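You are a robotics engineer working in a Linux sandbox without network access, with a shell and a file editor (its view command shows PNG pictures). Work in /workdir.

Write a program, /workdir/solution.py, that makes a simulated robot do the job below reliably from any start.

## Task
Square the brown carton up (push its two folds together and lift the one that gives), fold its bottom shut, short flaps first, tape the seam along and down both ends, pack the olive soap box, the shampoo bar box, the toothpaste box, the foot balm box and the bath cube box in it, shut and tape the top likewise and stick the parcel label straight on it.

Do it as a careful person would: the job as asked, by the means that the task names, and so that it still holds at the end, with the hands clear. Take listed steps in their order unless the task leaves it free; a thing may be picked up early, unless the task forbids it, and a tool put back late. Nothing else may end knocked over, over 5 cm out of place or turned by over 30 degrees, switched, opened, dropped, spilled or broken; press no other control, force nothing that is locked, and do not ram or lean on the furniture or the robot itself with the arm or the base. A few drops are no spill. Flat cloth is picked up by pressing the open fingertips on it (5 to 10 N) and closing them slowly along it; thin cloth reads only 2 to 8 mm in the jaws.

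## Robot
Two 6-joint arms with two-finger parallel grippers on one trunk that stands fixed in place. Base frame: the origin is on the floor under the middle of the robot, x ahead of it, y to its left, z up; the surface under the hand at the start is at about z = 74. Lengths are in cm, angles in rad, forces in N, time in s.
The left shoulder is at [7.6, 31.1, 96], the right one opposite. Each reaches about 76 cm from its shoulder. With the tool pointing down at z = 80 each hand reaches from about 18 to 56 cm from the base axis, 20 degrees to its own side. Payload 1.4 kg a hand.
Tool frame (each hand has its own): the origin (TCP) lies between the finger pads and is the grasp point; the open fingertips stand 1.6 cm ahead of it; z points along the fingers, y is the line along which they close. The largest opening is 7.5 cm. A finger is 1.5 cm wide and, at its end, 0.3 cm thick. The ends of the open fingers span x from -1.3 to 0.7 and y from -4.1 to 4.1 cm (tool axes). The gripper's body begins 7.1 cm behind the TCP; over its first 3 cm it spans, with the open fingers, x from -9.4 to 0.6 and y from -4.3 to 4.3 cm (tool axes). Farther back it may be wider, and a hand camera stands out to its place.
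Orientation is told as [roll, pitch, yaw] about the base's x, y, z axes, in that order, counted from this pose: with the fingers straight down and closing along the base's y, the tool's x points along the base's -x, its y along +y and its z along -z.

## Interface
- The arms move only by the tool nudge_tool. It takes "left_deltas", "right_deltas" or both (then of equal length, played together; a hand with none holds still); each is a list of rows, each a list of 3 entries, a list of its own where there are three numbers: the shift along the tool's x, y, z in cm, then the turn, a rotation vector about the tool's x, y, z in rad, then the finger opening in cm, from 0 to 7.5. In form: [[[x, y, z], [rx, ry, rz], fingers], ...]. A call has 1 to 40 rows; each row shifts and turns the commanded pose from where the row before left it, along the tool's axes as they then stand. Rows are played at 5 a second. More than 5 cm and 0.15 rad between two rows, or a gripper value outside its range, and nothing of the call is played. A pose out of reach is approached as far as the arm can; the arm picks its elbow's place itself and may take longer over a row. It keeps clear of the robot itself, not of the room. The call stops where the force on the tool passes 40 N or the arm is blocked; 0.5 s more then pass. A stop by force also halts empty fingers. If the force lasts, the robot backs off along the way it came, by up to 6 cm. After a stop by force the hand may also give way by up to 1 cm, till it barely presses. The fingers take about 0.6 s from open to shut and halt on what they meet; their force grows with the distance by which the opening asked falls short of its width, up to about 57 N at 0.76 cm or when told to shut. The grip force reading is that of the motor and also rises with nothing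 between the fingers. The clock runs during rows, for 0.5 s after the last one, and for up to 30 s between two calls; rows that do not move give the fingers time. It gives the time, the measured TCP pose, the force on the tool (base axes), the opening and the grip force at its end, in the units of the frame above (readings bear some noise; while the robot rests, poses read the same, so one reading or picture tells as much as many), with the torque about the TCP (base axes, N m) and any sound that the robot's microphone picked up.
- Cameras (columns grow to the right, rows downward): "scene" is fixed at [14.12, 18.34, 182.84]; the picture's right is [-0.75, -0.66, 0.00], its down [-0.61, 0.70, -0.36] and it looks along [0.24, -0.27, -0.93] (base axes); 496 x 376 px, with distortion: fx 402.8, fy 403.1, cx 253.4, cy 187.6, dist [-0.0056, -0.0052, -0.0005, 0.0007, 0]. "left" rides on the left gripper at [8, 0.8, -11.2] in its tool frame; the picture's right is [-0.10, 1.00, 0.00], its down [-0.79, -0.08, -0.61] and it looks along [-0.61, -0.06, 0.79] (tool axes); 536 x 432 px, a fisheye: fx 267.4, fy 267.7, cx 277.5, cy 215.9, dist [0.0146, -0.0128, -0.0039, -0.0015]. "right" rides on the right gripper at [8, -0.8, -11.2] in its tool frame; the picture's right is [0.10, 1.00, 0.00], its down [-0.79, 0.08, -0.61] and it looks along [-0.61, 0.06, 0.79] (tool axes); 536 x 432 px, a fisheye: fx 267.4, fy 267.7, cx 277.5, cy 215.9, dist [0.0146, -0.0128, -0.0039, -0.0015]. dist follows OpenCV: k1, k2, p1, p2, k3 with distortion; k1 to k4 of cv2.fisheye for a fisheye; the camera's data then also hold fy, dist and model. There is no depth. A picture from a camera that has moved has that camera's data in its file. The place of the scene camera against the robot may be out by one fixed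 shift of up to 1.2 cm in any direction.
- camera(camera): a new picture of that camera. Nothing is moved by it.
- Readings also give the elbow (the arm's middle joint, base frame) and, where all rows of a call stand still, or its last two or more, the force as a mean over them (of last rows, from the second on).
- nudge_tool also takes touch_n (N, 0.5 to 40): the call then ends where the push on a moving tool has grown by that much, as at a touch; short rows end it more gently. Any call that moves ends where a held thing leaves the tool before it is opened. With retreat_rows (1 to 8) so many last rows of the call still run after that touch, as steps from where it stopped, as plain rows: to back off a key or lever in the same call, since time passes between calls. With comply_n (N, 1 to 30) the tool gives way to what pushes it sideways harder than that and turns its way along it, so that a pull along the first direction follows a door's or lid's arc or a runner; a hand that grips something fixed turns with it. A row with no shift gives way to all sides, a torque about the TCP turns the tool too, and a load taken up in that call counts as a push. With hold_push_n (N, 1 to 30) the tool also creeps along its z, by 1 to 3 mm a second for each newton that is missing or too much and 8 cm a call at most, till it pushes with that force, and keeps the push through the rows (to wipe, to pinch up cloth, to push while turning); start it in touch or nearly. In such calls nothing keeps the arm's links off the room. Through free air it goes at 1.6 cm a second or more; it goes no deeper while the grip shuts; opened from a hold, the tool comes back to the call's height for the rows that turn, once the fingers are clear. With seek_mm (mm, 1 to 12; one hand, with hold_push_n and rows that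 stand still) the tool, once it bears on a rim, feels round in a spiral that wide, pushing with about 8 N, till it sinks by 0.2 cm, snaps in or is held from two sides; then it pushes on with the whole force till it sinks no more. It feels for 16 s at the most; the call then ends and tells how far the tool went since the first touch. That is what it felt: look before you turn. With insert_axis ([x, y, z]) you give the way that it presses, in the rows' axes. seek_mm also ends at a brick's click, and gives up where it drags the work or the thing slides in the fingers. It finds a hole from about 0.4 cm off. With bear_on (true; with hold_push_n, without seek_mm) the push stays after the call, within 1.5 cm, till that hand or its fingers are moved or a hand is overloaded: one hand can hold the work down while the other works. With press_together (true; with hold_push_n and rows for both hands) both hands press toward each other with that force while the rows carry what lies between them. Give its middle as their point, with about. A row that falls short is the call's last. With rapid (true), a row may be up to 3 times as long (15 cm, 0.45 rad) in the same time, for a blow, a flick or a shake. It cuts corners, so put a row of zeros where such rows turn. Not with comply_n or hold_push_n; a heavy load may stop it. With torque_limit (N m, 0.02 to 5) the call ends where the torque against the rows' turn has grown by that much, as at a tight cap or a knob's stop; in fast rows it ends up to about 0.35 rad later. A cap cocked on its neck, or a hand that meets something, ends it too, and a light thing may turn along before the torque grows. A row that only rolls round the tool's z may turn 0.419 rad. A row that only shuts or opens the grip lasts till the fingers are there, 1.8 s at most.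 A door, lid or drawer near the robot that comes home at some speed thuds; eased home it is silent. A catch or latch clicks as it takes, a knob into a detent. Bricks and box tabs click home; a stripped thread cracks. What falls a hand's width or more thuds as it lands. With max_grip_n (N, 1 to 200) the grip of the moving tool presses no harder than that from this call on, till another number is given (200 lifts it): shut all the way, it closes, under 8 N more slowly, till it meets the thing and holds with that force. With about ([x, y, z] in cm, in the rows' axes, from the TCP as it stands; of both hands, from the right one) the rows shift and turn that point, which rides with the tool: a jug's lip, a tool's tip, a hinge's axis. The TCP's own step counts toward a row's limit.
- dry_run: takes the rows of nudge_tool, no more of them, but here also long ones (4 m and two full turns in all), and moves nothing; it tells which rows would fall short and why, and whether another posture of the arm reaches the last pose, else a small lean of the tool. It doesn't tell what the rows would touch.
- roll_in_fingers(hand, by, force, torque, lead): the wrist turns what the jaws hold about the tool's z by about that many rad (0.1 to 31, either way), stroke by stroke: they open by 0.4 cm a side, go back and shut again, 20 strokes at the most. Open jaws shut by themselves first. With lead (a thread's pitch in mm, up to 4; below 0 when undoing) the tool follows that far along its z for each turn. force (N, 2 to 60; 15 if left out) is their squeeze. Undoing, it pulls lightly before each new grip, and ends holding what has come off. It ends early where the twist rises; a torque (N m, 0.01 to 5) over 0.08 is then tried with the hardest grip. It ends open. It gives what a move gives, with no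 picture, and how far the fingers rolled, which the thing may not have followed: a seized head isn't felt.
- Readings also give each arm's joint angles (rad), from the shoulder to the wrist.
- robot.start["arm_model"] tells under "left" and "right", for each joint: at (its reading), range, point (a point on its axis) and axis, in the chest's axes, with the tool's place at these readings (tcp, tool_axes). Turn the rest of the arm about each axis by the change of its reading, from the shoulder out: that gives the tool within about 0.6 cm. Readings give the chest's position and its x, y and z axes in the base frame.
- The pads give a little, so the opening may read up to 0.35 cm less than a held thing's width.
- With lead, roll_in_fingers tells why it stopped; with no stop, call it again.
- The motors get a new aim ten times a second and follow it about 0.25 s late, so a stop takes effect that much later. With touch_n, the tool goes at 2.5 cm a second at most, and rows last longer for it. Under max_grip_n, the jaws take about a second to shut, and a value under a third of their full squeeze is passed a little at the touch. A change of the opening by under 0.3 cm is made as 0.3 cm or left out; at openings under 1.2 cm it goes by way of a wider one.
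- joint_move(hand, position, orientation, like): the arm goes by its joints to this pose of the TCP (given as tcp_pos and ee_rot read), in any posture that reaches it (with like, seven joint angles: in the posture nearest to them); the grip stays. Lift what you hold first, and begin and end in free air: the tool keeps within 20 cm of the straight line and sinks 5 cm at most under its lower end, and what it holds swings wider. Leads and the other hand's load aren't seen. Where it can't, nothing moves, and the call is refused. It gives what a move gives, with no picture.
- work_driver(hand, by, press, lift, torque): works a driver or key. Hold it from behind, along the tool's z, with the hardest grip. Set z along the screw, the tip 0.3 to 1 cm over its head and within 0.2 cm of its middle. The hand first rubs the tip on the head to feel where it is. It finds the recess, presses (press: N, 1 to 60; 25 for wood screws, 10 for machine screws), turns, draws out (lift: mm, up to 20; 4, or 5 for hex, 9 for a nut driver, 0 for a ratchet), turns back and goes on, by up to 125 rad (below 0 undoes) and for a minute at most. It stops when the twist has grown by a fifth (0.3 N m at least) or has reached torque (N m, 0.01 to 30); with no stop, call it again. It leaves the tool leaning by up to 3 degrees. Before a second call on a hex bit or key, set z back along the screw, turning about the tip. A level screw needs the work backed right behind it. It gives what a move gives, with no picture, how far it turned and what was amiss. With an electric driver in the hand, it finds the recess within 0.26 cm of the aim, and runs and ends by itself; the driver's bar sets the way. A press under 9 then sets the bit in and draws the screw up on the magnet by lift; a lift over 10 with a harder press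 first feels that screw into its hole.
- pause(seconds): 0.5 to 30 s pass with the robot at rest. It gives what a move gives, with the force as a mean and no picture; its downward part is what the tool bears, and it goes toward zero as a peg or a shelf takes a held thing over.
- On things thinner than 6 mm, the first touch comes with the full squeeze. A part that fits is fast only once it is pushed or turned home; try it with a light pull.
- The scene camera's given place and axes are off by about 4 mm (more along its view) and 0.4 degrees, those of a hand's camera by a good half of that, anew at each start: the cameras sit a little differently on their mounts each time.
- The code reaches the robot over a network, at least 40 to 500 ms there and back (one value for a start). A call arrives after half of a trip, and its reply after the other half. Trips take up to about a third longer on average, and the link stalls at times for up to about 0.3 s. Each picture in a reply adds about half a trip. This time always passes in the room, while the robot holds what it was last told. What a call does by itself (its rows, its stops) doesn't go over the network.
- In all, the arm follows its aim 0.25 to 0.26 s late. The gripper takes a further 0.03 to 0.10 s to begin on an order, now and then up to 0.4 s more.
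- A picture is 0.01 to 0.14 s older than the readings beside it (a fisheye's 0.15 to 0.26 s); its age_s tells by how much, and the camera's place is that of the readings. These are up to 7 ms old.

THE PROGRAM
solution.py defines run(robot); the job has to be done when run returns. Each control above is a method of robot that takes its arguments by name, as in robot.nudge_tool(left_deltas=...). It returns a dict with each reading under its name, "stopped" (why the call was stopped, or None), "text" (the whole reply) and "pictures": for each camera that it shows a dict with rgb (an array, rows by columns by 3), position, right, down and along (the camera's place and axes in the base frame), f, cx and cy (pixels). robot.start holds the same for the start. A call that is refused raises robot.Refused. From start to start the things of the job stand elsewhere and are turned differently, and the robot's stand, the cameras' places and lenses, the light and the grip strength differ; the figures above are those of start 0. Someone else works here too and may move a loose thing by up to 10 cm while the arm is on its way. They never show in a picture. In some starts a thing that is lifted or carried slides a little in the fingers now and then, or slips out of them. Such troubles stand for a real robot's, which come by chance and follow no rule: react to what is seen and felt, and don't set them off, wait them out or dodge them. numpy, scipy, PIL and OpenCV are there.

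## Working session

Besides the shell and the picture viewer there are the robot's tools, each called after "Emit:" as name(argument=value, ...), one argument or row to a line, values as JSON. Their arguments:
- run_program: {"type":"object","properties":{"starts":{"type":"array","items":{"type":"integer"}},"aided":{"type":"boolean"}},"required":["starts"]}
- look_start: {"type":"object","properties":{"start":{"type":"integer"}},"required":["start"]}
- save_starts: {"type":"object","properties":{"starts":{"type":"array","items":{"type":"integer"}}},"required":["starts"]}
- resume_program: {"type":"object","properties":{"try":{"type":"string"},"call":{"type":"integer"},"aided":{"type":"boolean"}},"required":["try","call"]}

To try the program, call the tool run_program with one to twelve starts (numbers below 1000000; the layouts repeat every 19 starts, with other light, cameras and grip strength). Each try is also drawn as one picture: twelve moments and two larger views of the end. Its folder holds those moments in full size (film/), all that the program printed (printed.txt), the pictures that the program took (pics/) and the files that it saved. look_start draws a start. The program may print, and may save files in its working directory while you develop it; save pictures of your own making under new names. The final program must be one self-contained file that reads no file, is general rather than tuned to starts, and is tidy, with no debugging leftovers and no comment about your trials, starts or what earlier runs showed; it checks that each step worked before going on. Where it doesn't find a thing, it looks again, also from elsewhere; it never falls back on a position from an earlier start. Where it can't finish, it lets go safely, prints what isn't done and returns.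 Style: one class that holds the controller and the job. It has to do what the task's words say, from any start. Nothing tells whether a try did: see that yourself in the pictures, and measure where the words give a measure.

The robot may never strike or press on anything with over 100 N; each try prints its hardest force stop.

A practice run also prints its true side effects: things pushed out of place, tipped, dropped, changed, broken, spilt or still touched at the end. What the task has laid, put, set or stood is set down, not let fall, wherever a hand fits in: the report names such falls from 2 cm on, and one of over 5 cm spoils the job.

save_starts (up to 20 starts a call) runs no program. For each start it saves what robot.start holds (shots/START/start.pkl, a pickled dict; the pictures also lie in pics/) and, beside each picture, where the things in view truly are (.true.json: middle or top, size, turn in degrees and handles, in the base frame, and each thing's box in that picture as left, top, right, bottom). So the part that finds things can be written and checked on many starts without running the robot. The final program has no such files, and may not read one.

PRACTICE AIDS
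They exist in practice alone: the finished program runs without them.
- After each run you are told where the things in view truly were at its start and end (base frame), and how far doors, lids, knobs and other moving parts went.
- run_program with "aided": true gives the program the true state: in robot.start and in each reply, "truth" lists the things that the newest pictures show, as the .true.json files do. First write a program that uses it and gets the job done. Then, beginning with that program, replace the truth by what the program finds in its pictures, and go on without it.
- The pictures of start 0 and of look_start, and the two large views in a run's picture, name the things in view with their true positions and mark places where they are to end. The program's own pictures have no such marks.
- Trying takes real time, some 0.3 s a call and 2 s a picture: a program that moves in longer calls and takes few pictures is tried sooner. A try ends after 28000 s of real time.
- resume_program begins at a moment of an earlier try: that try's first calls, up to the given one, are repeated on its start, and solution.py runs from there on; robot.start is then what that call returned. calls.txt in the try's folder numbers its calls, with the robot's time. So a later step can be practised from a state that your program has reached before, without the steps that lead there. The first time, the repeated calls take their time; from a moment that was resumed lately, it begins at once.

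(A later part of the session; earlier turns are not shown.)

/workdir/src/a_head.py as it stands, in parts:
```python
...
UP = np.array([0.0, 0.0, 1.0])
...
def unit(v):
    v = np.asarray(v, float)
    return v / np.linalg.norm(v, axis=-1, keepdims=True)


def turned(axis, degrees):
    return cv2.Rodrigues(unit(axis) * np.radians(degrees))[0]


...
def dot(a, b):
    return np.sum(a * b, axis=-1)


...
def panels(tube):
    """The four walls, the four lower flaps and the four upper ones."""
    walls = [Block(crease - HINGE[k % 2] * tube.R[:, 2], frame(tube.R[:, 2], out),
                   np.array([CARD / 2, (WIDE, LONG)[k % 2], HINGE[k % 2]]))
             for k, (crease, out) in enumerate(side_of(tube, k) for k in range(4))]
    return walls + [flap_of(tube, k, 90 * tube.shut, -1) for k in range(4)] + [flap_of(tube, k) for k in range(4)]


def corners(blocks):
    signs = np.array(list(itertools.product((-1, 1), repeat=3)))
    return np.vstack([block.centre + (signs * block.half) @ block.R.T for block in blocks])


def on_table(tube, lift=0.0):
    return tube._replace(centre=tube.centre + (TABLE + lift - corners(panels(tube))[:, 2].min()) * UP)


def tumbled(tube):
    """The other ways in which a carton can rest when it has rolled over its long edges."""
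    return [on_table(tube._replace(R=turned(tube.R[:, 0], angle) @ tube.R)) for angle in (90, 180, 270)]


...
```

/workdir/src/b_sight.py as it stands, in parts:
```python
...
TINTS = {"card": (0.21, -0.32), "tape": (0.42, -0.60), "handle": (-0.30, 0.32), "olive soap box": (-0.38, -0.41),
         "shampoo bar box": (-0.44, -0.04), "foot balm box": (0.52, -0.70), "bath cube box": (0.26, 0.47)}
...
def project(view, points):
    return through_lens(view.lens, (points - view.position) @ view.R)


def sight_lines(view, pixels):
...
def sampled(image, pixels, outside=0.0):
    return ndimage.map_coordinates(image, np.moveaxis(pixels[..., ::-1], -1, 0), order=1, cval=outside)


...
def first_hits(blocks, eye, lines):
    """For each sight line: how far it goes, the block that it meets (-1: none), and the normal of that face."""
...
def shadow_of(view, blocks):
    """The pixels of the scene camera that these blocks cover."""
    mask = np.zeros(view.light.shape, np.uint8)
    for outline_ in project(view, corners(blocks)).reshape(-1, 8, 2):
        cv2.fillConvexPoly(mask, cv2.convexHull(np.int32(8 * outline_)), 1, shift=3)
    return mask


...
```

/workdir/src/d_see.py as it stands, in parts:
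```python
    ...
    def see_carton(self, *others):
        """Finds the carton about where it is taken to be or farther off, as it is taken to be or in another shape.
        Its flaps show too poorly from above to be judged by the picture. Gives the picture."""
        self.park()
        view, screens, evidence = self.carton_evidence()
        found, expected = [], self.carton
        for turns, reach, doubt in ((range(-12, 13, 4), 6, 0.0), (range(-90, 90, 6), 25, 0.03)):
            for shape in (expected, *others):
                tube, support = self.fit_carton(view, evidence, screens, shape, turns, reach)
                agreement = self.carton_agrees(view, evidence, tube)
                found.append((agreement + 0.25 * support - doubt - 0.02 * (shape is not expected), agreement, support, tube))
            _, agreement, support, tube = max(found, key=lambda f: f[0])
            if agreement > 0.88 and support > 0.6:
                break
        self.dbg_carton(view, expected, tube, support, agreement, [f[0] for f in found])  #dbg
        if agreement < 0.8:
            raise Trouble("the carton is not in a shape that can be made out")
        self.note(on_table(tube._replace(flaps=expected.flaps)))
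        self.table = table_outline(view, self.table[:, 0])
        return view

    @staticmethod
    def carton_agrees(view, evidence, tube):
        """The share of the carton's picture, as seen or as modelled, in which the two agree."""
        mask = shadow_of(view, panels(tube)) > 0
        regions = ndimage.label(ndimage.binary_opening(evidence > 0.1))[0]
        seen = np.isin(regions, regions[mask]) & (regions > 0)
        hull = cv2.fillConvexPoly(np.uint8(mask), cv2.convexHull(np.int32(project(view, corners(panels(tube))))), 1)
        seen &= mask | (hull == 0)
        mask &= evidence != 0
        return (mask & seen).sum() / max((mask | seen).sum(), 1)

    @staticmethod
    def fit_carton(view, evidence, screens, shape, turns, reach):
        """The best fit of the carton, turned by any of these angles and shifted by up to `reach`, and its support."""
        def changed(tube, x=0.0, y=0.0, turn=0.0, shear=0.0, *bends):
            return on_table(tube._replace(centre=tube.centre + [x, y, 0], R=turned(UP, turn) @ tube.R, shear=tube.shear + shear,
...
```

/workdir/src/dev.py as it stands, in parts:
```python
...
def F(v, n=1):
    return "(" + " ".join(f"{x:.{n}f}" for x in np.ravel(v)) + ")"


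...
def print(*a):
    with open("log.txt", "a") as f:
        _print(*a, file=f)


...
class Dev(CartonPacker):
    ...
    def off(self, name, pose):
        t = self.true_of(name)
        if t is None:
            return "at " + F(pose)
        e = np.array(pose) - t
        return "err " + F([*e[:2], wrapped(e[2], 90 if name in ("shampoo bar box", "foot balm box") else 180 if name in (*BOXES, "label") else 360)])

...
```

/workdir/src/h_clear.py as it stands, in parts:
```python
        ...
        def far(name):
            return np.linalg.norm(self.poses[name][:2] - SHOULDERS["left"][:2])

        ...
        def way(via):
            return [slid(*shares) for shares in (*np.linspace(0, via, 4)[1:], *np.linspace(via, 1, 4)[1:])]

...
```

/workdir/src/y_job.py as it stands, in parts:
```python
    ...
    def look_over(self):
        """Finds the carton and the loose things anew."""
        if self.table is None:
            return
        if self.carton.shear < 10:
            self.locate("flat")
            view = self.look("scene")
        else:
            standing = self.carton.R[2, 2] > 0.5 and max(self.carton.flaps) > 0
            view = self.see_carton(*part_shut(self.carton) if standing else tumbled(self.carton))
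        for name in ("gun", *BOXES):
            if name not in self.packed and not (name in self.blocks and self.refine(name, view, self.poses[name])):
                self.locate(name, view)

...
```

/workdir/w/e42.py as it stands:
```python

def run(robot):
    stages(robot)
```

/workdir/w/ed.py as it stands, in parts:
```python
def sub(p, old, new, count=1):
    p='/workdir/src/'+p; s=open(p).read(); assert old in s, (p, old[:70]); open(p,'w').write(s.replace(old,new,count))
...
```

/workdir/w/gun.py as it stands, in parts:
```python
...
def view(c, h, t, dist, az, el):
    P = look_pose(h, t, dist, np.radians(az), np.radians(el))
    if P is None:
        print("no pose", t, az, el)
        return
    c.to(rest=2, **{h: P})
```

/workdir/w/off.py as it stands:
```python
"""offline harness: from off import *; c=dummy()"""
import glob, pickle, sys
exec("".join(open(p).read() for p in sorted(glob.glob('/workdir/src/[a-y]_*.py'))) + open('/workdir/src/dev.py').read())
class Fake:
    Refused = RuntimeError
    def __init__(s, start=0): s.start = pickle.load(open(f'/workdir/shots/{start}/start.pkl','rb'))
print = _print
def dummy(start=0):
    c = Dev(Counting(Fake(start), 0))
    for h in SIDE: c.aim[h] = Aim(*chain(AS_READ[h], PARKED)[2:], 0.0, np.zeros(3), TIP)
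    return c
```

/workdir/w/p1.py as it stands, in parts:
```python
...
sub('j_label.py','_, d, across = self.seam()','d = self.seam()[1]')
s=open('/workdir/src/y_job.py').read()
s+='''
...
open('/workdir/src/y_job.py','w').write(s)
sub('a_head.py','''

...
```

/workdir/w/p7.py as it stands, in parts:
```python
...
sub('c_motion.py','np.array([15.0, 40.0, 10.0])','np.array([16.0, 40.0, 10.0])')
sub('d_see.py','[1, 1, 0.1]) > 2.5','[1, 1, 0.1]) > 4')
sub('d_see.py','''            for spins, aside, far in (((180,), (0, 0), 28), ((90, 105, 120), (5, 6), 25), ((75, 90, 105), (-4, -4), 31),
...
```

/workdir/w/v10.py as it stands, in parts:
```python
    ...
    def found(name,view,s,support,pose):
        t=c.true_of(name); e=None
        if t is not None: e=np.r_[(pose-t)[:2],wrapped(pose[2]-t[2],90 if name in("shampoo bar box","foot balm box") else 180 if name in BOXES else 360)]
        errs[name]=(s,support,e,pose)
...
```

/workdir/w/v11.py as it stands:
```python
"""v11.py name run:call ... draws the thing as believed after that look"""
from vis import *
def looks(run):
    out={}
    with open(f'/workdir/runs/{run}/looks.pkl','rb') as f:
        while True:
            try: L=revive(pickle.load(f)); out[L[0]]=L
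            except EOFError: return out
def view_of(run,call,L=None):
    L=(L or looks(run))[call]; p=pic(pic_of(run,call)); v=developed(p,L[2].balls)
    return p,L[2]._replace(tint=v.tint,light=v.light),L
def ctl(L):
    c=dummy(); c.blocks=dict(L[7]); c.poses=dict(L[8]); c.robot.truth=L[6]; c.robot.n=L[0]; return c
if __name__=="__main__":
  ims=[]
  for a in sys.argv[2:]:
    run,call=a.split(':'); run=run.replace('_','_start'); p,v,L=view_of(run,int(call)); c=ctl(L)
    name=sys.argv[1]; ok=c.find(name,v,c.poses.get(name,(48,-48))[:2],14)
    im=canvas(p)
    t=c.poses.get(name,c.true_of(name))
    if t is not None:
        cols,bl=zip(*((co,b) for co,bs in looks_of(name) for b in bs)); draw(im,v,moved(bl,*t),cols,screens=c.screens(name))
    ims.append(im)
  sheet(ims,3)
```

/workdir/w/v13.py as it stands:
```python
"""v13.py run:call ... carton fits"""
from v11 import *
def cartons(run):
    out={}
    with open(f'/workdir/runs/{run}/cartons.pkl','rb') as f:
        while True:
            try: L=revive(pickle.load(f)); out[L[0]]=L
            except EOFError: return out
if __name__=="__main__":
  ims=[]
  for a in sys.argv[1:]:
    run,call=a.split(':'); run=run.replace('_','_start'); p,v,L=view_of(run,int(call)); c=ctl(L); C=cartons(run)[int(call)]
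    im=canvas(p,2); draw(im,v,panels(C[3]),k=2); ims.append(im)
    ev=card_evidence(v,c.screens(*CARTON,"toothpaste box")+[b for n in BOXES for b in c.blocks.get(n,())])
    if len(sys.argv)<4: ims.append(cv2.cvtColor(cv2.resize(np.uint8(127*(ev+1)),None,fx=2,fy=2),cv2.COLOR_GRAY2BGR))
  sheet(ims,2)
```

View /workdir/w/m.png

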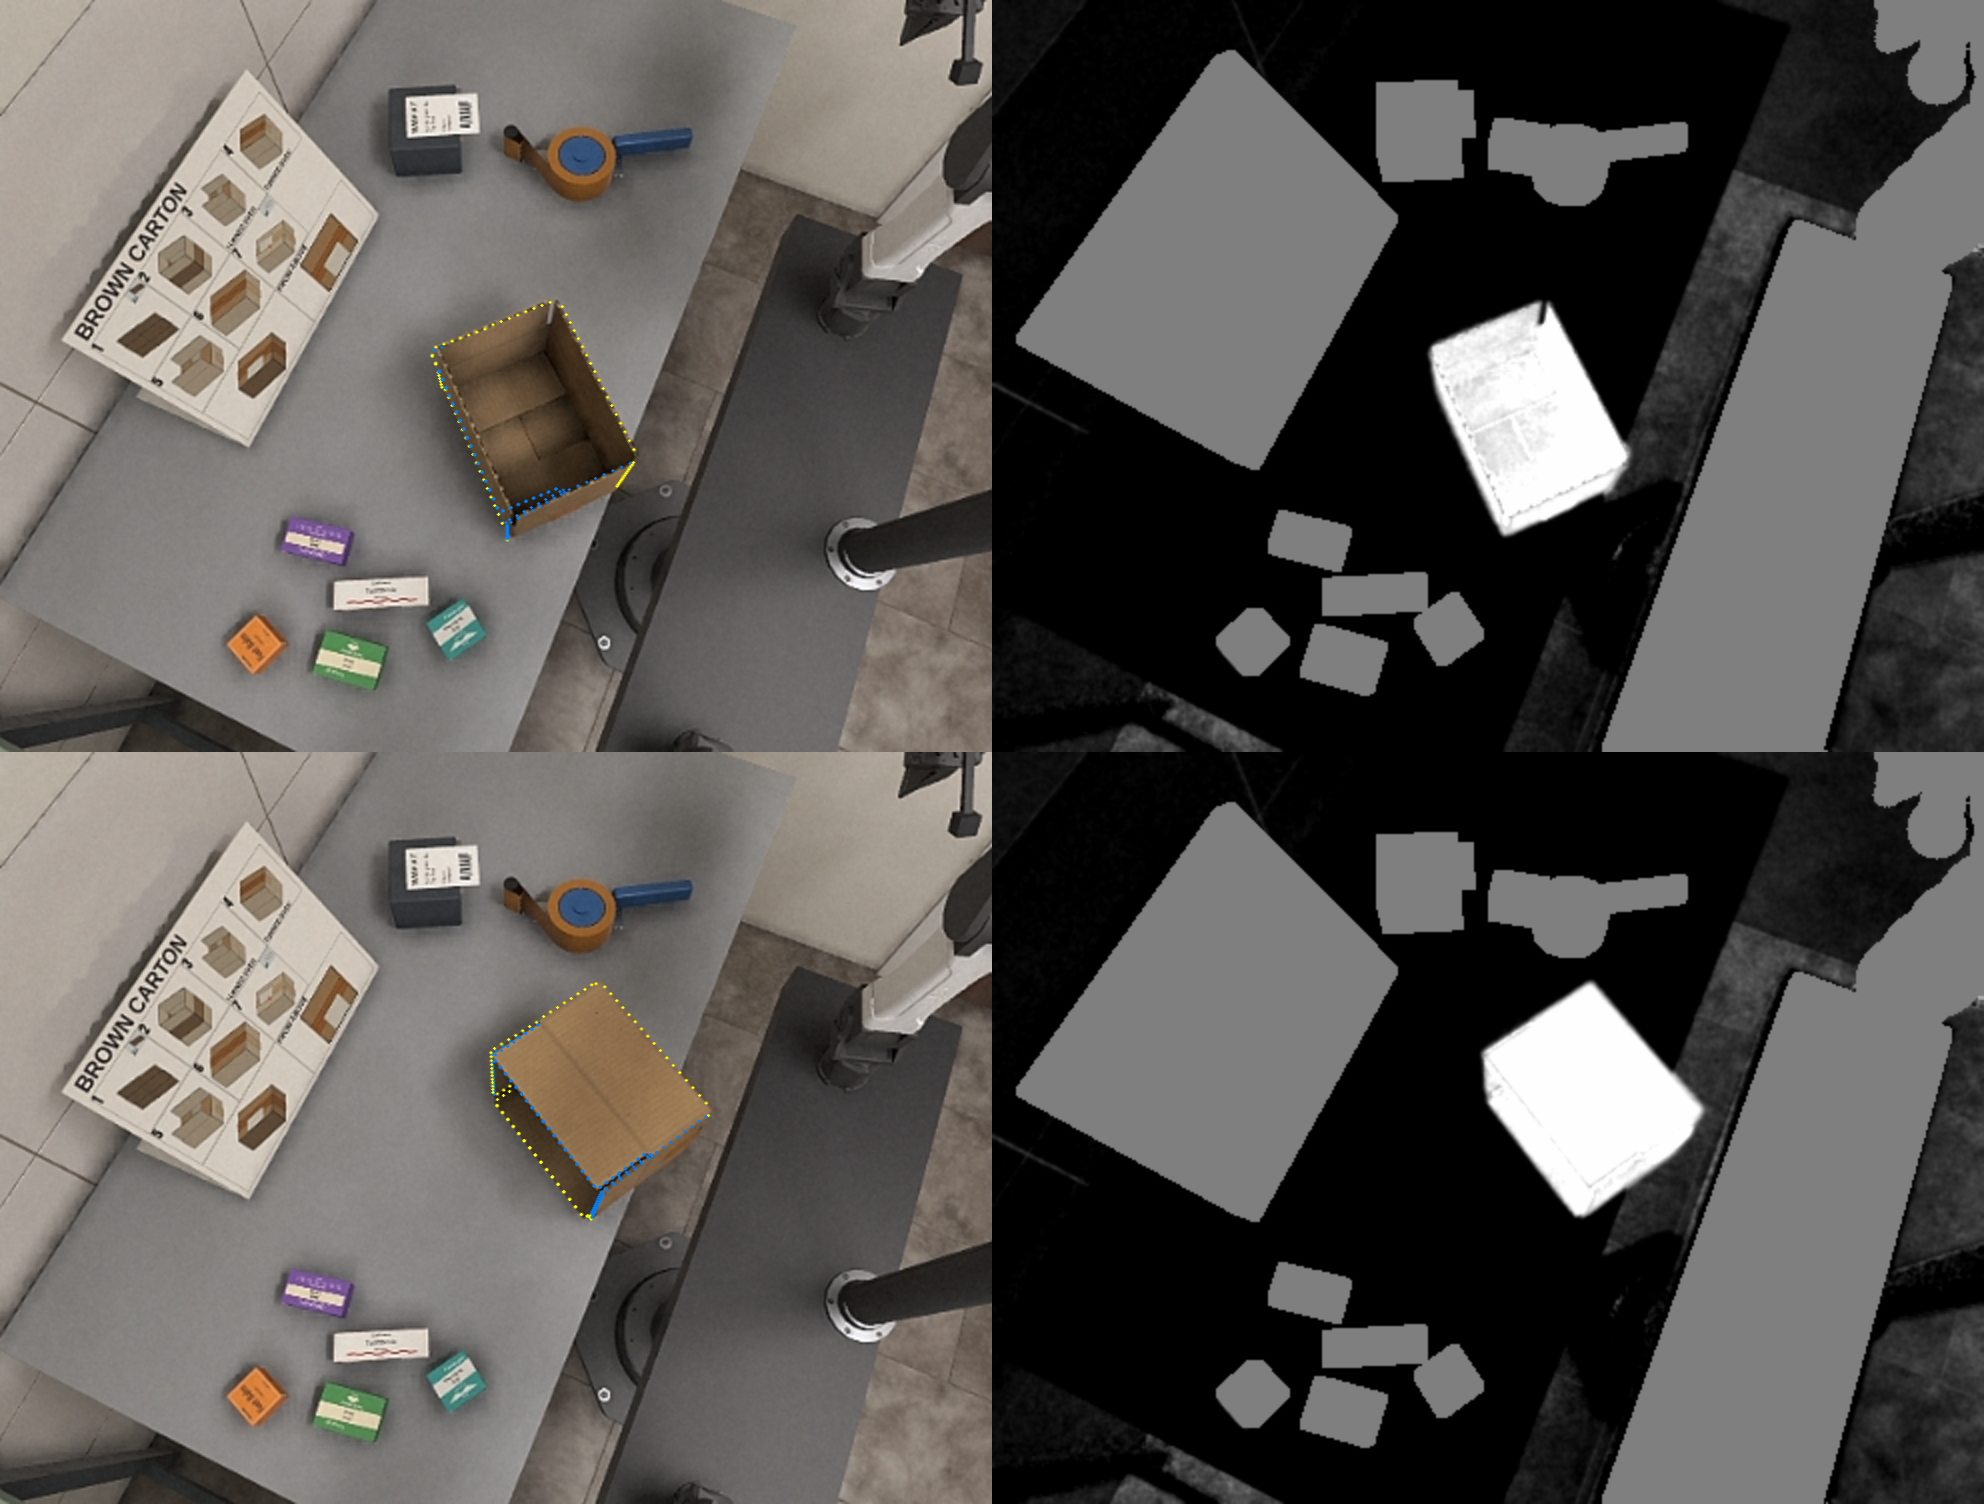

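```bash
cd /workdir/w; cat > v19.py <<'EOF'
"""shading of inner / upper outer faces for the fitted cartons"""
from v13 import *
import glob
for run in sorted(glob.glob('/workdir/runs/077_start*')):
    run=os.path.basename(run); Ls=looks(run)
    try: Cs=cartons(run)
    except FileNotFoundError: continue
    out=[]
    for call,C in Cs.items():
        if call not in Ls: continue
        p,v,L=view_of(run,call,Ls); t=C[3]
        px=np.argwhere(cv2.erode(shadow_of(v,panels(t)),np.ones((3,3),np.uint8)))[::7,::-1].astype(float)
        lines=sight_lines(v,px); far,met,n=first_hits(panels(t),v.position,lines)
        n=n*-np.sign(dot(n,lines))[:,None]; P=v.position+far[:,None]*lines
        inner=(met>=0)&(dot(n,t.centre-P)>0); top=(met>=0)&~inner&(n[:,2]>0.6)
        li=sampled(v.light,px)
        q=lambda m: f"{np.percentile(li[m],20):.2f},{np.percentile(li[m],80):.2f}" if m.sum()>20 else "-"
        kind="U" if t.R[2,2]>.5 else "D" if t.R[2,2]<-.5 else "L"
        out.append(f"{call}{kind}{'s' if t.shut else ''} i{q(inner)} t{q(top)}")
    print(run[-3:]," | ".join(out[:14]))
EOF
python3 v19.py 2>&1 | cut -c1-420
```

```text
209 111L i-0.32,-0.11 t-0.22,-0.10 | 123U i-0.96,-0.33 t-1.07,-0.27 | 134U i-0.72,-0.26 t-0.84,-0.16 | 141U i-0.41,-0.12 t-0.46,-0.11 | 150U i-1.24,-0.58 t-0.39,-0.13 | 167U i- t-0.37,-0.13 | 213U i- t-0.34,-0.07 | 230Ls i-0.77,-0.56 t-0.25,-0.15 | 242Us i-0.98,-0.37 t-0.73,-0.24 | 243Us i-0.98,-0.36 t-0.73,-0.23 | 259Us i-1.00,-0.38 t-0.92,-0.26 | 261Us i-1.00,-0.37 t-0.79,-0.19 | 277Us i-1.06,-0.38 t-0.77,-0.21 | 2
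211 93L i-0.25,-0.10 t-0.19,-0.09 | 105U i-1.00,-0.31 t-1.10,-0.29 | 116U i-0.69,-0.22 t-0.87,-0.31 | 123U i-0.36,-0.12 t-0.43,-0.09 | 132U i-1.11,-0.61 t-0.35,-0.09 | 150U i- t-0.32,-0.13 | 196U i- t-0.32,-0.05 | 213Ls i-0.65,-0.44 t-0.20,-0.10 | 225Ls i-0.32,-0.11 t-1.01,-0.31 | 235Ls i-0.30,-0.15 t-0.99,-0.30 | 245Us i-1.05,-0.31 t-0.82,-0.25 | 254Us i-0.98,-0.32 t-0.76,-0.24 | 255Us i-1.04,-0.31 t-0.68,-0.34 | 27
214 112L i-0.61,-0.08 t-0.18,-0.09 | 124U i-1.33,-0.52 t-1.07,-0.24 | 135U i-1.20,-0.26 t-1.24,-0.36 | 142U i-0.36,-0.11 t-0.74,-0.10 | 151U i-1.23,-0.63 t-0.35,-0.08 | 168U i- t-0.30,-0.14 | 214U i- t-0.32,-0.06 | 231Ls i-0.93,-0.69 t-0.16,-0.06 | 243Ls i- t-1.05,-0.36 | 253Ls i-1.20,-0.60 t-1.06,-0.38 | 263Ls i-0.67,-0.57 t-1.09,-0.38 | 273Ls i-0.67,-0.60 t-1.09,-0.39 | 283Ls i-0.66,-0.60 t-1.06,-0.38
215 141L i-0.15,-0.09 t-0.34,-0.17 | 171L i-0.53,-0.12 t-0.18,-0.07 | 183U i-1.12,-0.32 t-1.38,-0.32 | 194U i-1.22,-0.24 t-1.18,-0.26 | 201U i-0.44,-0.10 t-0.70,-0.10 | 210U i-0.94,-0.47 t-0.32,-0.08 | 229U i- t-0.27,-0.11 | 240U i- t-0.27,-0.11 | 266U i- t-0.25,-0.11 | 312U i- t-0.32,-0.06 | 329Ls i- t-0.20,-0.11 | 341Us i-1.12,-0.44 t-0.67,-0.36 | 342Us i-1.11,-0.45 t-0.69,-0.32 | 358Us i-1.14,-0.48 t-0.73,-0.34
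217 120L i-0.14,0.01 t-0.22,-0.05 | 168L i-0.73,-0.01 t-0.14,-0.03 | 191L i-0.30,0.04 t-0.10,0.01 | 203U i-1.09,-0.39 t-1.08,-0.40 | 214U i-1.08,-0.25 t-0.95,-0.31 | 221U i-0.50,-0.10 t-0.55,-0.15 | 230U i-0.97,-0.48 t-0.30,-0.11 | 254U i-2.53,-1.73 t-0.28,-0.14 | 281U i- t-0.25,-0.12 | 327U i- t-0.26,-0.03 | 344Ls i- t-0.10,-0.00 | 356Ls i- t-1.05,-0.40 | 366Ls i- t-1.00,-0.40 | 376Ls i- t-1.02,-0.38
218 112L i-0.87,-0.22 t-0.22,-0.12 | 124U i-1.18,-0.35 t-0.97,-0.26 | 135U i-1.31,-0.32 t-1.05,-0.30 | 142U i-1.95,-0.11 t-0.78,-0.11 | 151U i-1.02,-0.51 t-0.31,-0.10 | 168U i-2.44,-1.83 t-0.30,-0.13 | 216U i-0.41,-0.35 t-0.32,-0.07 | 233Ls i- t-0.24,-0.13 | 245Us i-1.14,-0.53 t-0.75,-0.33 | 254Us i-1.15,-0.53 t-0.77,-0.32 | 255Us i-1.16,-0.54 t-0.79,-0.33 | 271Us i-1.16,-0.54 t-0.78,-0.31 | 273Us i-1.16,-0.54 t-0.79
219 126L i-0.53,-0.11 t-0.12,-0.02 | 138U i-1.03,-0.27 t-1.11,-0.23 | 149U i-1.05,-0.21 t-0.87,-0.28 | 156U i-0.35,-0.09 t-0.74,-0.04 | 165U i-0.97,-0.55 t-0.29,-0.03 | 182U i- t-0.20,-0.07 | 225U i- t-0.11,0.03 | 226U i- t-0.11,0.03 | 235U i- t-0.12,0.02 | 258U i- t-0.12,0.02 | 283U i-0.08,0.07 t-0.55,-0.11 | 308U i- t-0.12,0.02
223 162L i-0.28,-0.01 t-0.17,-0.06 | 174U i-0.85,-0.27 t-1.14,-0.21 | 185U i-0.79,-0.20 t-0.94,-0.30 | 192U i-0.42,-0.07 t-0.54,-0.15 | 201U i-0.89,-0.58 t-0.39,-0.14 | 221U i- t-0.28,-0.13 | 268U i- t-0.24,-0.06 | 269U i- t-0.21,-0.06 | 290U i- t-0.23,-0.06 | 336U i- t-0.30,-0.06 | 353Ls i-0.60,-0.36 t-0.18,-0.09 | 365Us i-1.06,-0.38 t-0.86,-0.35 | 366Us i-1.07,-0.38 t-0.89,-0.27 | 382Us i-1.08,-0.42 t-1.09,-0.37
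225 112L i-0.43,-0.10 t-0.17,-0.07 | 124U i-1.28,-0.37 t-0.87,-0.32 | 135U i-1.03,-0.26 t-1.33,-0.35 | 142U i-0.39,-0.13 t-0.74,-0.08 | 151U i-1.27,-0.61 t-0.32,-0.07 | 169U i- t-0.26,-0.13 | 217U i- t-0.32,-0.05 | 234Ls i-0.63,-0.35 t-0.16,-0.04 | 246Us i-1.16,-0.34 t-0.86,-0.36 | 247Us i-1.15,-0.34 t-0.95,-0.44 | 263Us i-1.17,-0.39 t-0.97,-0.41 | 265Us i-1.18,-0.39 t-0.85,-0.41 | 281Us i-1.23,-0.39 t-1.01,-0.39 | 2
226 119L i-0.27,-0.11 t-0.20,-0.08 | 131U i-0.99,-0.35 t-1.09,-0.32 | 142U i-0.74,-0.28 t-1.02,-0.24 | 149U i-0.47,-0.16 t-0.45,-0.13 | 158U i-1.19,-0.49 t-0.43,-0.19 | 175U i- t-0.41,-0.15 | 221U i- t-0.37,-0.10 | 238Ls i-0.63,-0.54 t-0.22,-0.12 | 250Us i-1.01,-0.40 t-0.74,-0.34 | 251Us i-1.01,-0.40 t-0.73,-0.34 | 267Us i-1.03,-0.40 t-0.80,-0.29 | 269Us i-1.04,-0.40 t-0.82,-0.31 | 285Us i-1.11,-0.40 t-0.94,-0.33 | 2
```

```bash
cd /workdir/w; cat > /tmp/p.py <<'EOF'
from ed import *
sub("d_see.py", """                found.append((agreement + 0.25 * support - doubt - 0.02 * (shape is not expected), agreement, support, tube))
            _, agreement, support, tube = max(found, key=lambda f: f[0])
            if agreement > 0.88 and support > 0.6:
                break
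""", """                odd = max(shape.flaps) < 30 and not self.top_agrees(view, tube)
                found.append((agreement + 0.25 * support - doubt - 0.02 * (shape is not expected) - 0.2 * odd,
                              agreement, support, tube))
            score, agreement, support, tube = max(found, key=lambda f: f[0])
            if agreement > 0.88 and support > 0.6 and score > 1.02:
                break
""")
sub("d_see.py", """    @staticmethod
    def fit_carton(""", """    @staticmethod
    def top_agrees(view, tube):
        \"\"\"Whether the carton's top shows what it should: a plain wall, the taped bottom or the way in.\"\"\"
        blocks, upright = panels(tube), round(tube.R[2, 2])
        middle = tube.centre if upright else max(blocks[:4], key=lambda wall: wall.centre[2]).centre
        along, aside = np.meshgrid(np.arange(-8, 8.1), np.arange(-4, 4.1))
        pixels = project(view, [*middle[:2], corners(blocks)[:, 2].max()] + along[..., None] * tube.R[:, 0]
                         + aside[..., None] * np.cross(UP, tube.R[:, 0]))
        tan = sampled(view.tint @ unit(TINTS["tape"]), pixels)
        lit = (sampled(view.light, pixels) > -0.36) & (tan > 0.2)
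        shown = 1 if lit.mean() < 0.6 else -1 if np.mean(tan[3:6] > 0.62) > 0.5 else 0
        return shown == (upright if tube.shut else abs(upright))

    @staticmethod
    def fit_carton(""")
sub("y_job.py", """            standing = self.carton.R[2, 2] > 0.5 and max(self.carton.flaps) > 0
""", """            standing = self.carton.R[2, 2] > 0.5 and (max(self.carton.flaps) > 0 or self.packed)
""")
EOF
PYTHONPATH=.:$PYTHONPATH python3 /tmp/p.py; cd ..; python3 build.py w/e42.py >/dev/null; cd w; cat > v20.py <<'EOF'
"""replay see_carton with tumbled hypotheses, each as the expected one: v20.py run:call,call"""
from v13 import *
import off
off.print=lambda *a: None
for a in sys.argv[1:]:
    run,calls=a.split(':'); run=run.replace('_','_start'); Ls=looks(run); Cs=cartons(run)
    for call in map(int,calls.split(',')):
        p,v,L=view_of(run,call,Ls); c=ctl(L); E=Cs[call][2]; c.look=lambda cam:v; c.park=lambda *a:None
        if E.flaps[0]>30: E=E._replace(R=E.R*[1,-1,-1],shear=90.,shut=True,flaps=(0,0,0,0))
        res=[]
        for k,e in enumerate([E,*tumbled(E)]):
            c.carton=e; c.table=np.float32([[[40,0]]]); out=[]
            c.dbg_carton=lambda view,E,t,s,ag,sc: out.append(f"{F(t.centre[:2],0)} z{F(t.R[:,2],0)} {max(sc):.2f}/{len(sc)}")
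            try: c.see_carton(*tumbled(e))
            except Trouble as x: out.append("FAIL")
            res+=out
        print(run[-3:],call,*res,sep=" | ",flush=True)
EOF
time (python3 v20.py 077_214:112,124,135,214,231,243 077_217:327,344,356 > /tmp/a.txt & python3 v20.py 077_211:196,213,225,245 077_218:216,233,245 077_226:221,238,250 > /tmp/b.txt; wait); cat /tmp/a.txt /tmp/b.txt | cut -c1-200
```

```text
214 | 112 | (45 -12) z(-1 0 0) 1.22/4 | (45 -12) z(-1 0 0) 1.20/4 | (45 -12) z(-1 0 0) 1.20/4 | (45 -12) z(-1 0 0) 1.20/4
214 | 124 | (40 -6) z(-0 0 1) 1.13/4 | (40 -6) z(-0 0 1) 1.11/4 | (40 -6) z(-0 -0 1) 1.11/4 | (40 -6) z(-0 -0 1) 1.11/4
214 | 135 | (41 -4) z(-0 -0 -1) 1.11/4 | (41 -4) z(-0 -0 -1) 1.11/4 | (41 -4) z(-0 -0 -1) 1.13/4 | (41 -4) z(-0 0 -1) 1.11/4
214 | 214 | (40 -7) z(0 0 -1) 1.17/4 | (39 -10) z(1 1 0) 1.18/4 | (39 -10) z(1 1 -0) 1.16/4 | (42 -5) z(-1 -1 -0) 1.17/4
214 | 231 | (34 -17) z(0 1 0) 1.20/4 | (34 -17) z(0 1 -0) 1.18/4 | (34 -17) z(0 1 -0) 1.18/4 | (34 -17) z(0 1 -0) 1.18/4
214 | 243 | (40 0) z(-0 -0 1) 1.15/4 | (40 0) z(-0 0 1) 1.13/4 | (40 0) z(0 -0 1) 1.13/4 | (40 0) z(-0 -0 1) 1.13/4
217 | 327 | (41 -7) z(-0 -0 -1) 1.16/4 | (40 -10) z(0 1 -0) 1.17/4 | (40 -10) z(0 1 -0) 1.15/4 | (40 -10) z(0 1 -0) 1.15/4
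217 | 344 | (35 -17) z(1 1 -0) 1.21/4 | (35 -17) z(1 1 -0) 1.19/4 | (35 -17) z(1 1 -0) 1.19/4 | (35 -17) z(1 1 -0) 1.19/4
217 | 356 | (40 -0) z(0 0 1) 1.18/4 | (40 -0) z(0 0 1) 1.16/4 | (40 -0) z(0 0 1) 1.16/4 | (40 -0) z(-0 -0 1) 1.16/4
211 | 196 | (39 -11) z(1 1 -0) 1.15/4 | (39 -11) z(1 1 -0) 1.17/4 | (39 -11) z(1 1 -0) 1.15/4 | (39 -11) z(1 1 0) 1.15/4
211 | 213 | (34 -19) z(0 1 -0) 1.17/4 | (34 -19) z(0 1 -0) 1.15/4 | (34 -19) z(0 1 -0) 1.15/4 | (34 -19) z(0 1 -0) 1.15/4
211 | 225 | (40 -0) z(0 0 1) 1.15/4 | (40 -0) z(0 0 1) 1.13/4 | (40 -0) z(0 0 1) 1.13/4 | (40 -0) z(0 0 1) 1.13/4
211 | 245 | (42 1) z(0 0 1) 1.13/4 | (42 1) z(0 0 1) 1.15/4 | (42 1) z(-0 -0 1) 1.13/4 | (42 1) z(-0 -0 1) 1.13/4
218 | 216 | (40 -7) z(0 0 -1) 1.22/4 | (40 -7) z(-0 -0 -1) 1.20/4 | (40 -7) z(-0 -0 -1) 1.20/4 | (40 -7) z(-0 -0 -1) 1.20/4
218 | 233 | (34 -17) z(1 1 -0) 1.21/4 | (34 -17) z(1 1 -0) 1.19/4 | (34 -17) z(1 1 0) 1.19/4 | (34 -17) z(1 1 0) 1.19/4
218 | 245 | (42 2) z(0 0 1) 1.21/4 | (42 2) z(0 0 1) 1.19/4 | (42 2) z(0 0 1) 1.19/4 | (42 2) z(-0 -0 1) 1.19/4
226 | 221 | (39 -10) z(1 1 0) 1.15/4 | (39 -10) z(1 1 0) 1.17/4 | (39 -10) z(1 1 0) 1.15/4 | (39 -10) z(1 1 0) 1.15/4
226 | 238 | (34 -17) z(1 1 0) 1.20/4 | (34 -17) z(1 1 0) 1.18/4 | (34 -17) z(1 1 0) 1.18/4 | (34 -17) z(1 1 0) 1.18/4
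226 | 250 | (40 -0) z(-0 -0 1) 1.16/4 | (40 -0) z(-0 -0 1) 1.14/4 | (40 -0) z(-0 -0 1) 1.14/4 | (40 -0) z(-0 -0 1) 1.14/4
real	0m47.938s
user	1m31.928s
sys	0m0.919s
```

```bash
cd /workdir/w; cat > /tmp/p.py <<'EOF'
from ed import *
sub("d_see.py", "-1 if np.mean(tan[3:6] > 0.62) > 0.5 else 0", "-1 if np.mean(tan > 0.62) > 0.2 else 0")
sub("d_see.py", "        return shown == (upright if tube.shut else abs(upright))\n", "        return shown == upright\n")
sub("a_head.py", """    return [on_table(tube._replace(R=turned(tube.R[:, 0], angle) @ tube.R)) for angle in (90, 180, 270)]
""", """    ways = [on_table(tube._replace(R=turned(tube.R[:, 0], angle) @ tube.R)) for angle in (90, 180, 270)]
    return [way for way in ways if tube.shut or way.R[2, 2] > -0.5]
""")
EOF
PYTHONPATH=.:$PYTHONPATH python3 /tmp/p.py; cd ..; python3 build.py w/e42.py >/dev/null; cd w; (python3 v20.py 077_214:135,214,231 077_217:327 > /tmp/a.txt & python3 v20.py 077_211:196,213 077_226:221,238 > /tmp/b.txt; wait); cat /tmp/a.txt /tmp/b.txt | cut -c1-200; cat dry2.py; cat par.sh
```

```text
214 | 135 | (41 -4) z(-0 0 1) 1.11/3 | (41 -4) z(0 0 1) 1.09/3 | (41 -4) z(0 0 1) 1.09/3
214 | 214 | (40 -7) z(0 0 -1) 1.17/4 | (40 -7) z(0 0 -1) 1.15/4 | (40 -7) z(-0 -0 -1) 1.15/4 | (40 -7) z(0 0 -1) 1.15/4
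214 | 231 | (34 -17) z(0 1 0) 1.20/4 | (34 -17) z(0 1 -0) 1.18/4 | (34 -17) z(0 1 -0) 1.18/4 | (34 -17) z(0 1 -0) 1.18/4
217 | 327 | (41 -7) z(-0 -0 -1) 1.16/4 | (41 -7) z(0 0 -1) 1.14/4 | (41 -7) z(-0 -0 -1) 1.14/4 | (41 -7) z(-0 -0 -1) 1.14/4
211 | 196 | (41 -8) z(-0 -0 -1) 1.14/4 | (41 -8) z(-0 -0 -1) 1.12/4 | (41 -8) z(0 0 -1) 1.12/4 | (41 -8) z(0 0 -1) 1.12/4
211 | 213 | (34 -19) z(0 1 -0) 1.17/4 | (34 -19) z(0 1 -0) 1.15/4 | (34 -19) z(0 1 -0) 1.15/4 | (34 -19) z(0 1 -0) 1.15/4
226 | 221 | (41 -7) z(-0 -0 1) 1.12/4 | (41 -7) z(-0 -0 1) 1.12/4 | (41 -7) z(-0 -0 1) 1.14/4 | (41 -7) z(0 0 1) 1.12/4
226 | 238 | (34 -17) z(1 1 0) 1.20/4 | (34 -17) z(1 1 0) 1.18/4 | (34 -17) z(1 1 0) 1.18/4 | (34 -17) z(1 1 0) 1.18/4
"""planning check with a perfect robot and no pictures: dry2.py layouts 'stage,stage' [-v]"""
from vis import *
from s12 import truth
import time
V='-v' in sys.argv
import off; _print=off._print
if not V: off.print=lambda *a: None
class Perfect:
    Refused=RuntimeError
    def __init__(s,N): s.start=pickle.load(open(f'/workdir/shots/{N}/start.pkl','rb')); s.t=0
    def reply(s):
        c=s.c; d=dict(c.last,stopped=None,text="snap",truth=None,time_s=s.t)
        for h in SIDE:
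            d[h+"_tcp_pos"]=c.aim[h].p; d[h+"_ee_rot"]=Rotation.from_matrix(c.aim[h].R@TOOL_DOWN.T).as_euler("xyz"); d[h+"_finger_gap"]=c.aim[h].gap or (c.w if h==c.wh and c.w else 0.2)
        return d
    def nudge_tool(s,**k): s.t+=0.8+0.2*len(k.get("left_deltas") or k.get("right_deltas")); return s.reply()
    def pause(s,seconds): s.t+=seconds; return s.reply()
class Dry(Dev):
    w,wh=0,None
    def look(s,cam): return s.view
    def refine(s,name,*a,**k): return s.find(name)
    def find(s,name,*a,**k):
        if name not in s.blocks and name!="flat": s.set_pose(name,s.poses[name])
        return True
    def see_carton(s,*a,**k): s.park(); return s.view
    def approach(s,**k): s.travel(**k)
    def contents(s): s.park(); s.k=getattr(s,'k',0)+1; return np.full((30,40,3),s.k)
    def label_shows(s): s.park(); return 'label' in s.poses
    def lay_label(s): super().lay_label(); s.set_pose('label',[*(s.seam()[0]+3.5*s.carton.R[:,1])[:2],bearing(s.carton.R[:,0])])
    def take_label(s): s.w=0; super().take_label()
    def let_go(s,*a): s.w=0; super().let_go(*a)
    def taped(s): s.dbg_inspect(); return True
    def dbg_trouble(s,e): raise e
    def dbg_pictures(s): pass
    def pack_all(s):
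        for n in PLACES: s.pack_box(n)
    def dbg_label(s,w): pass
    def dbg_packed(s): pass
    def dbg_inspect(s): s.acts.append("see"+"".join(h[0] for h in SIDE if any(s.look_at(h, s.seam()[0] + 12 * SIDE[h]*s.seam()[1] - 4 * UP, far, face=SIDE[h]*s.seam()[1]) for far in (24,20,28)) and not s.park(h)))
    def warn(s,t):
        k=t.split(" ",2)[2]
        if k not in s.__dict__.setdefault("warned",[]) and not ("box" in k and "put_aside" in k) and not ("feeder" in k and "fetch_label" in k): s.warned.append(k); s.acts.append("["+t[0]+t[t.index(" "):].split("<")[0]+"]")
    def pick(s,hand,name,grip): s.wh=hand; s.w=s.box_grip(s.blocks[name][0],*grip)[1]; s.acts.append(hand[0]+":"+name[:4]); super().pick(hand,name,grip)
    def take_gun(s,*a): s.wh,s.w="right",2.2; super().take_gun(*a)
    def lay_gun(s,pose,*a): s.acts.append("gun"+F(s.poses["gun"],0)+F(pose,0)); super().lay_gun(pose,*a); s.w=0
    def slide_flat(s,place,yaw): s.acts.append("flat"+F(place,0)); super().slide_flat(place,yaw)
    def push_round(s,name):
        b=s.blocks[name][0]; p0=s.poses[name]; super().push_round(name); h=[h for h in SIDE if h in s.moved][0]
        P=[a.p+a.R@TIP for a in s.moved[h]]; turn=2*wrapped(bearing(P[3]-P[2])-bearing(P[2]-P[1]))
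        c=P[3]+turned(UP,turn)@(b.centre-P[1]); s.set_pose(name,[*c[:2],p0[2]+turn]); s.acts.append(f"push{h[0]}{name[:4]}{turn:.0f}")
    def move(s,**k):
        if k.get("step")==1.2: s.moved=k
        return super().move(**k)
    def roll(s,*steps,**k):
        a,z=super().roll(*steps,**k)
        return (a,z-3) if len(steps)==1 and len(steps[0])==5 and steps[0][4]==7 and a>12.5 else (a,z)
LEAF={0:(78,-10,-2),1:(64.7,-5.7,-4),2:(76,6.4,0),3:(67.7,.6,-1),4:(75,-1,2),5:(75.6,-3.7,1),6:(73.8,0,-1),7:(65.3,2.4,-2),8:(64.6,-3.5,-1),9:(69.7,1,1),10:(80,-7.7,0),11:(66.7,9,5),12:(65,0,-6),13:(73.6,1,-4),14:(63,-5,2),15:(54.5,-39,-45),16:(79.7,10,1.5),17:(76,-3,0),18:(61,-13,-1)}
GUNS={0:(50,-56,-4),1:(36,-44,22),2:(47,-39,10),3:(36,-48.5,22),4:(49,-54,16),5:(48,-47,16),9:(47,-49,12),11:(43,-39,17),12:(36,-44,12),15:(3.9,-55.5,-54),17:(47.6,-48.2,0)}
def world(N):
    r=Perfect(N); c=Dry(Counting(r,0)); r.c=c; c.acts=[]; T=truth(N); c.robot.truth=list(T.values())
    p=r.start['pictures']['scene']; c.view=v=developed(p,balls_at({}))
    for name in ("feeder","gun","flat",*BOXES):
        t=c.true_of(name)
        if name=="gun" and N in GUNS: t=GUNS[N]
        if name=="flat" and t is None: t={11:(36,0,-90),16:(51,0,-79)}[N]
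        if t is None: t={"gun":(LEAF[N][0]-28,-47,10),"feeder":(28,-57,-50) if N==15 else (60,-38,0)}.get(name,(36,40,0)); _print("   (no truth for",name,")")
        c.set_pose(name,t)
    c.robot.truth=None
    c.set_pose("leaflet",LEAF[N]); c.calibrate=lambda h,names:None; c.survey()
    c.table=np.float32([(np.array([*LEAF[N][:2],0])+turned(UP,LEAF[N][2])@[x,y,0])[:2] for x,y in ((-50,-75),(25,-75),(25,60),(-50,60))])[:,None]
    return c
ALL="make_room();open_carton();fold_shut();tape_shut();turn_over();pack_all();fold_shut();tape_shut();return_gun();stick_label()"
if __name__=="__main__":
  for N in eval(sys.argv[1]):
    t0=time.time(); c=world(N)
    try:
        for st in (ALL if sys.argv[2]=="all" else sys.argv[2]).split(";"): eval("c."+st)
        res="ok"
    except Trouble as e: res="TROUBLE "+st+" "+str(e)+" | "+" < ".join(f.name for f in traceback.extract_tb(e.__traceback__)[::-1][:4])
    _print(N,res,*c.acts,f"t={c.last['time_s']:.0f} calls={c.robot.n} cpu={time.time()-t0:.0f}",flush=True)
#!/bin/bash
# par.sh 'stages' : dry run on all layouts
cd /workdir/w; export OMP_NUM_THREADS=1 OPENBLAS_NUM_THREADS=1
timeout 570 python3 dry2.py "${2:-list(range(19))}[::2]" "$1" > /tmp/a.txt 2>&1 &
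timeout 570 python3 dry2.py "${2:-list(range(19))}[1::2]" "$1" > /tmp/b.txt 2>&1; wait
cat /tmp/a.txt /tmp/b.txt | cut -c1-260 | tail -50
```

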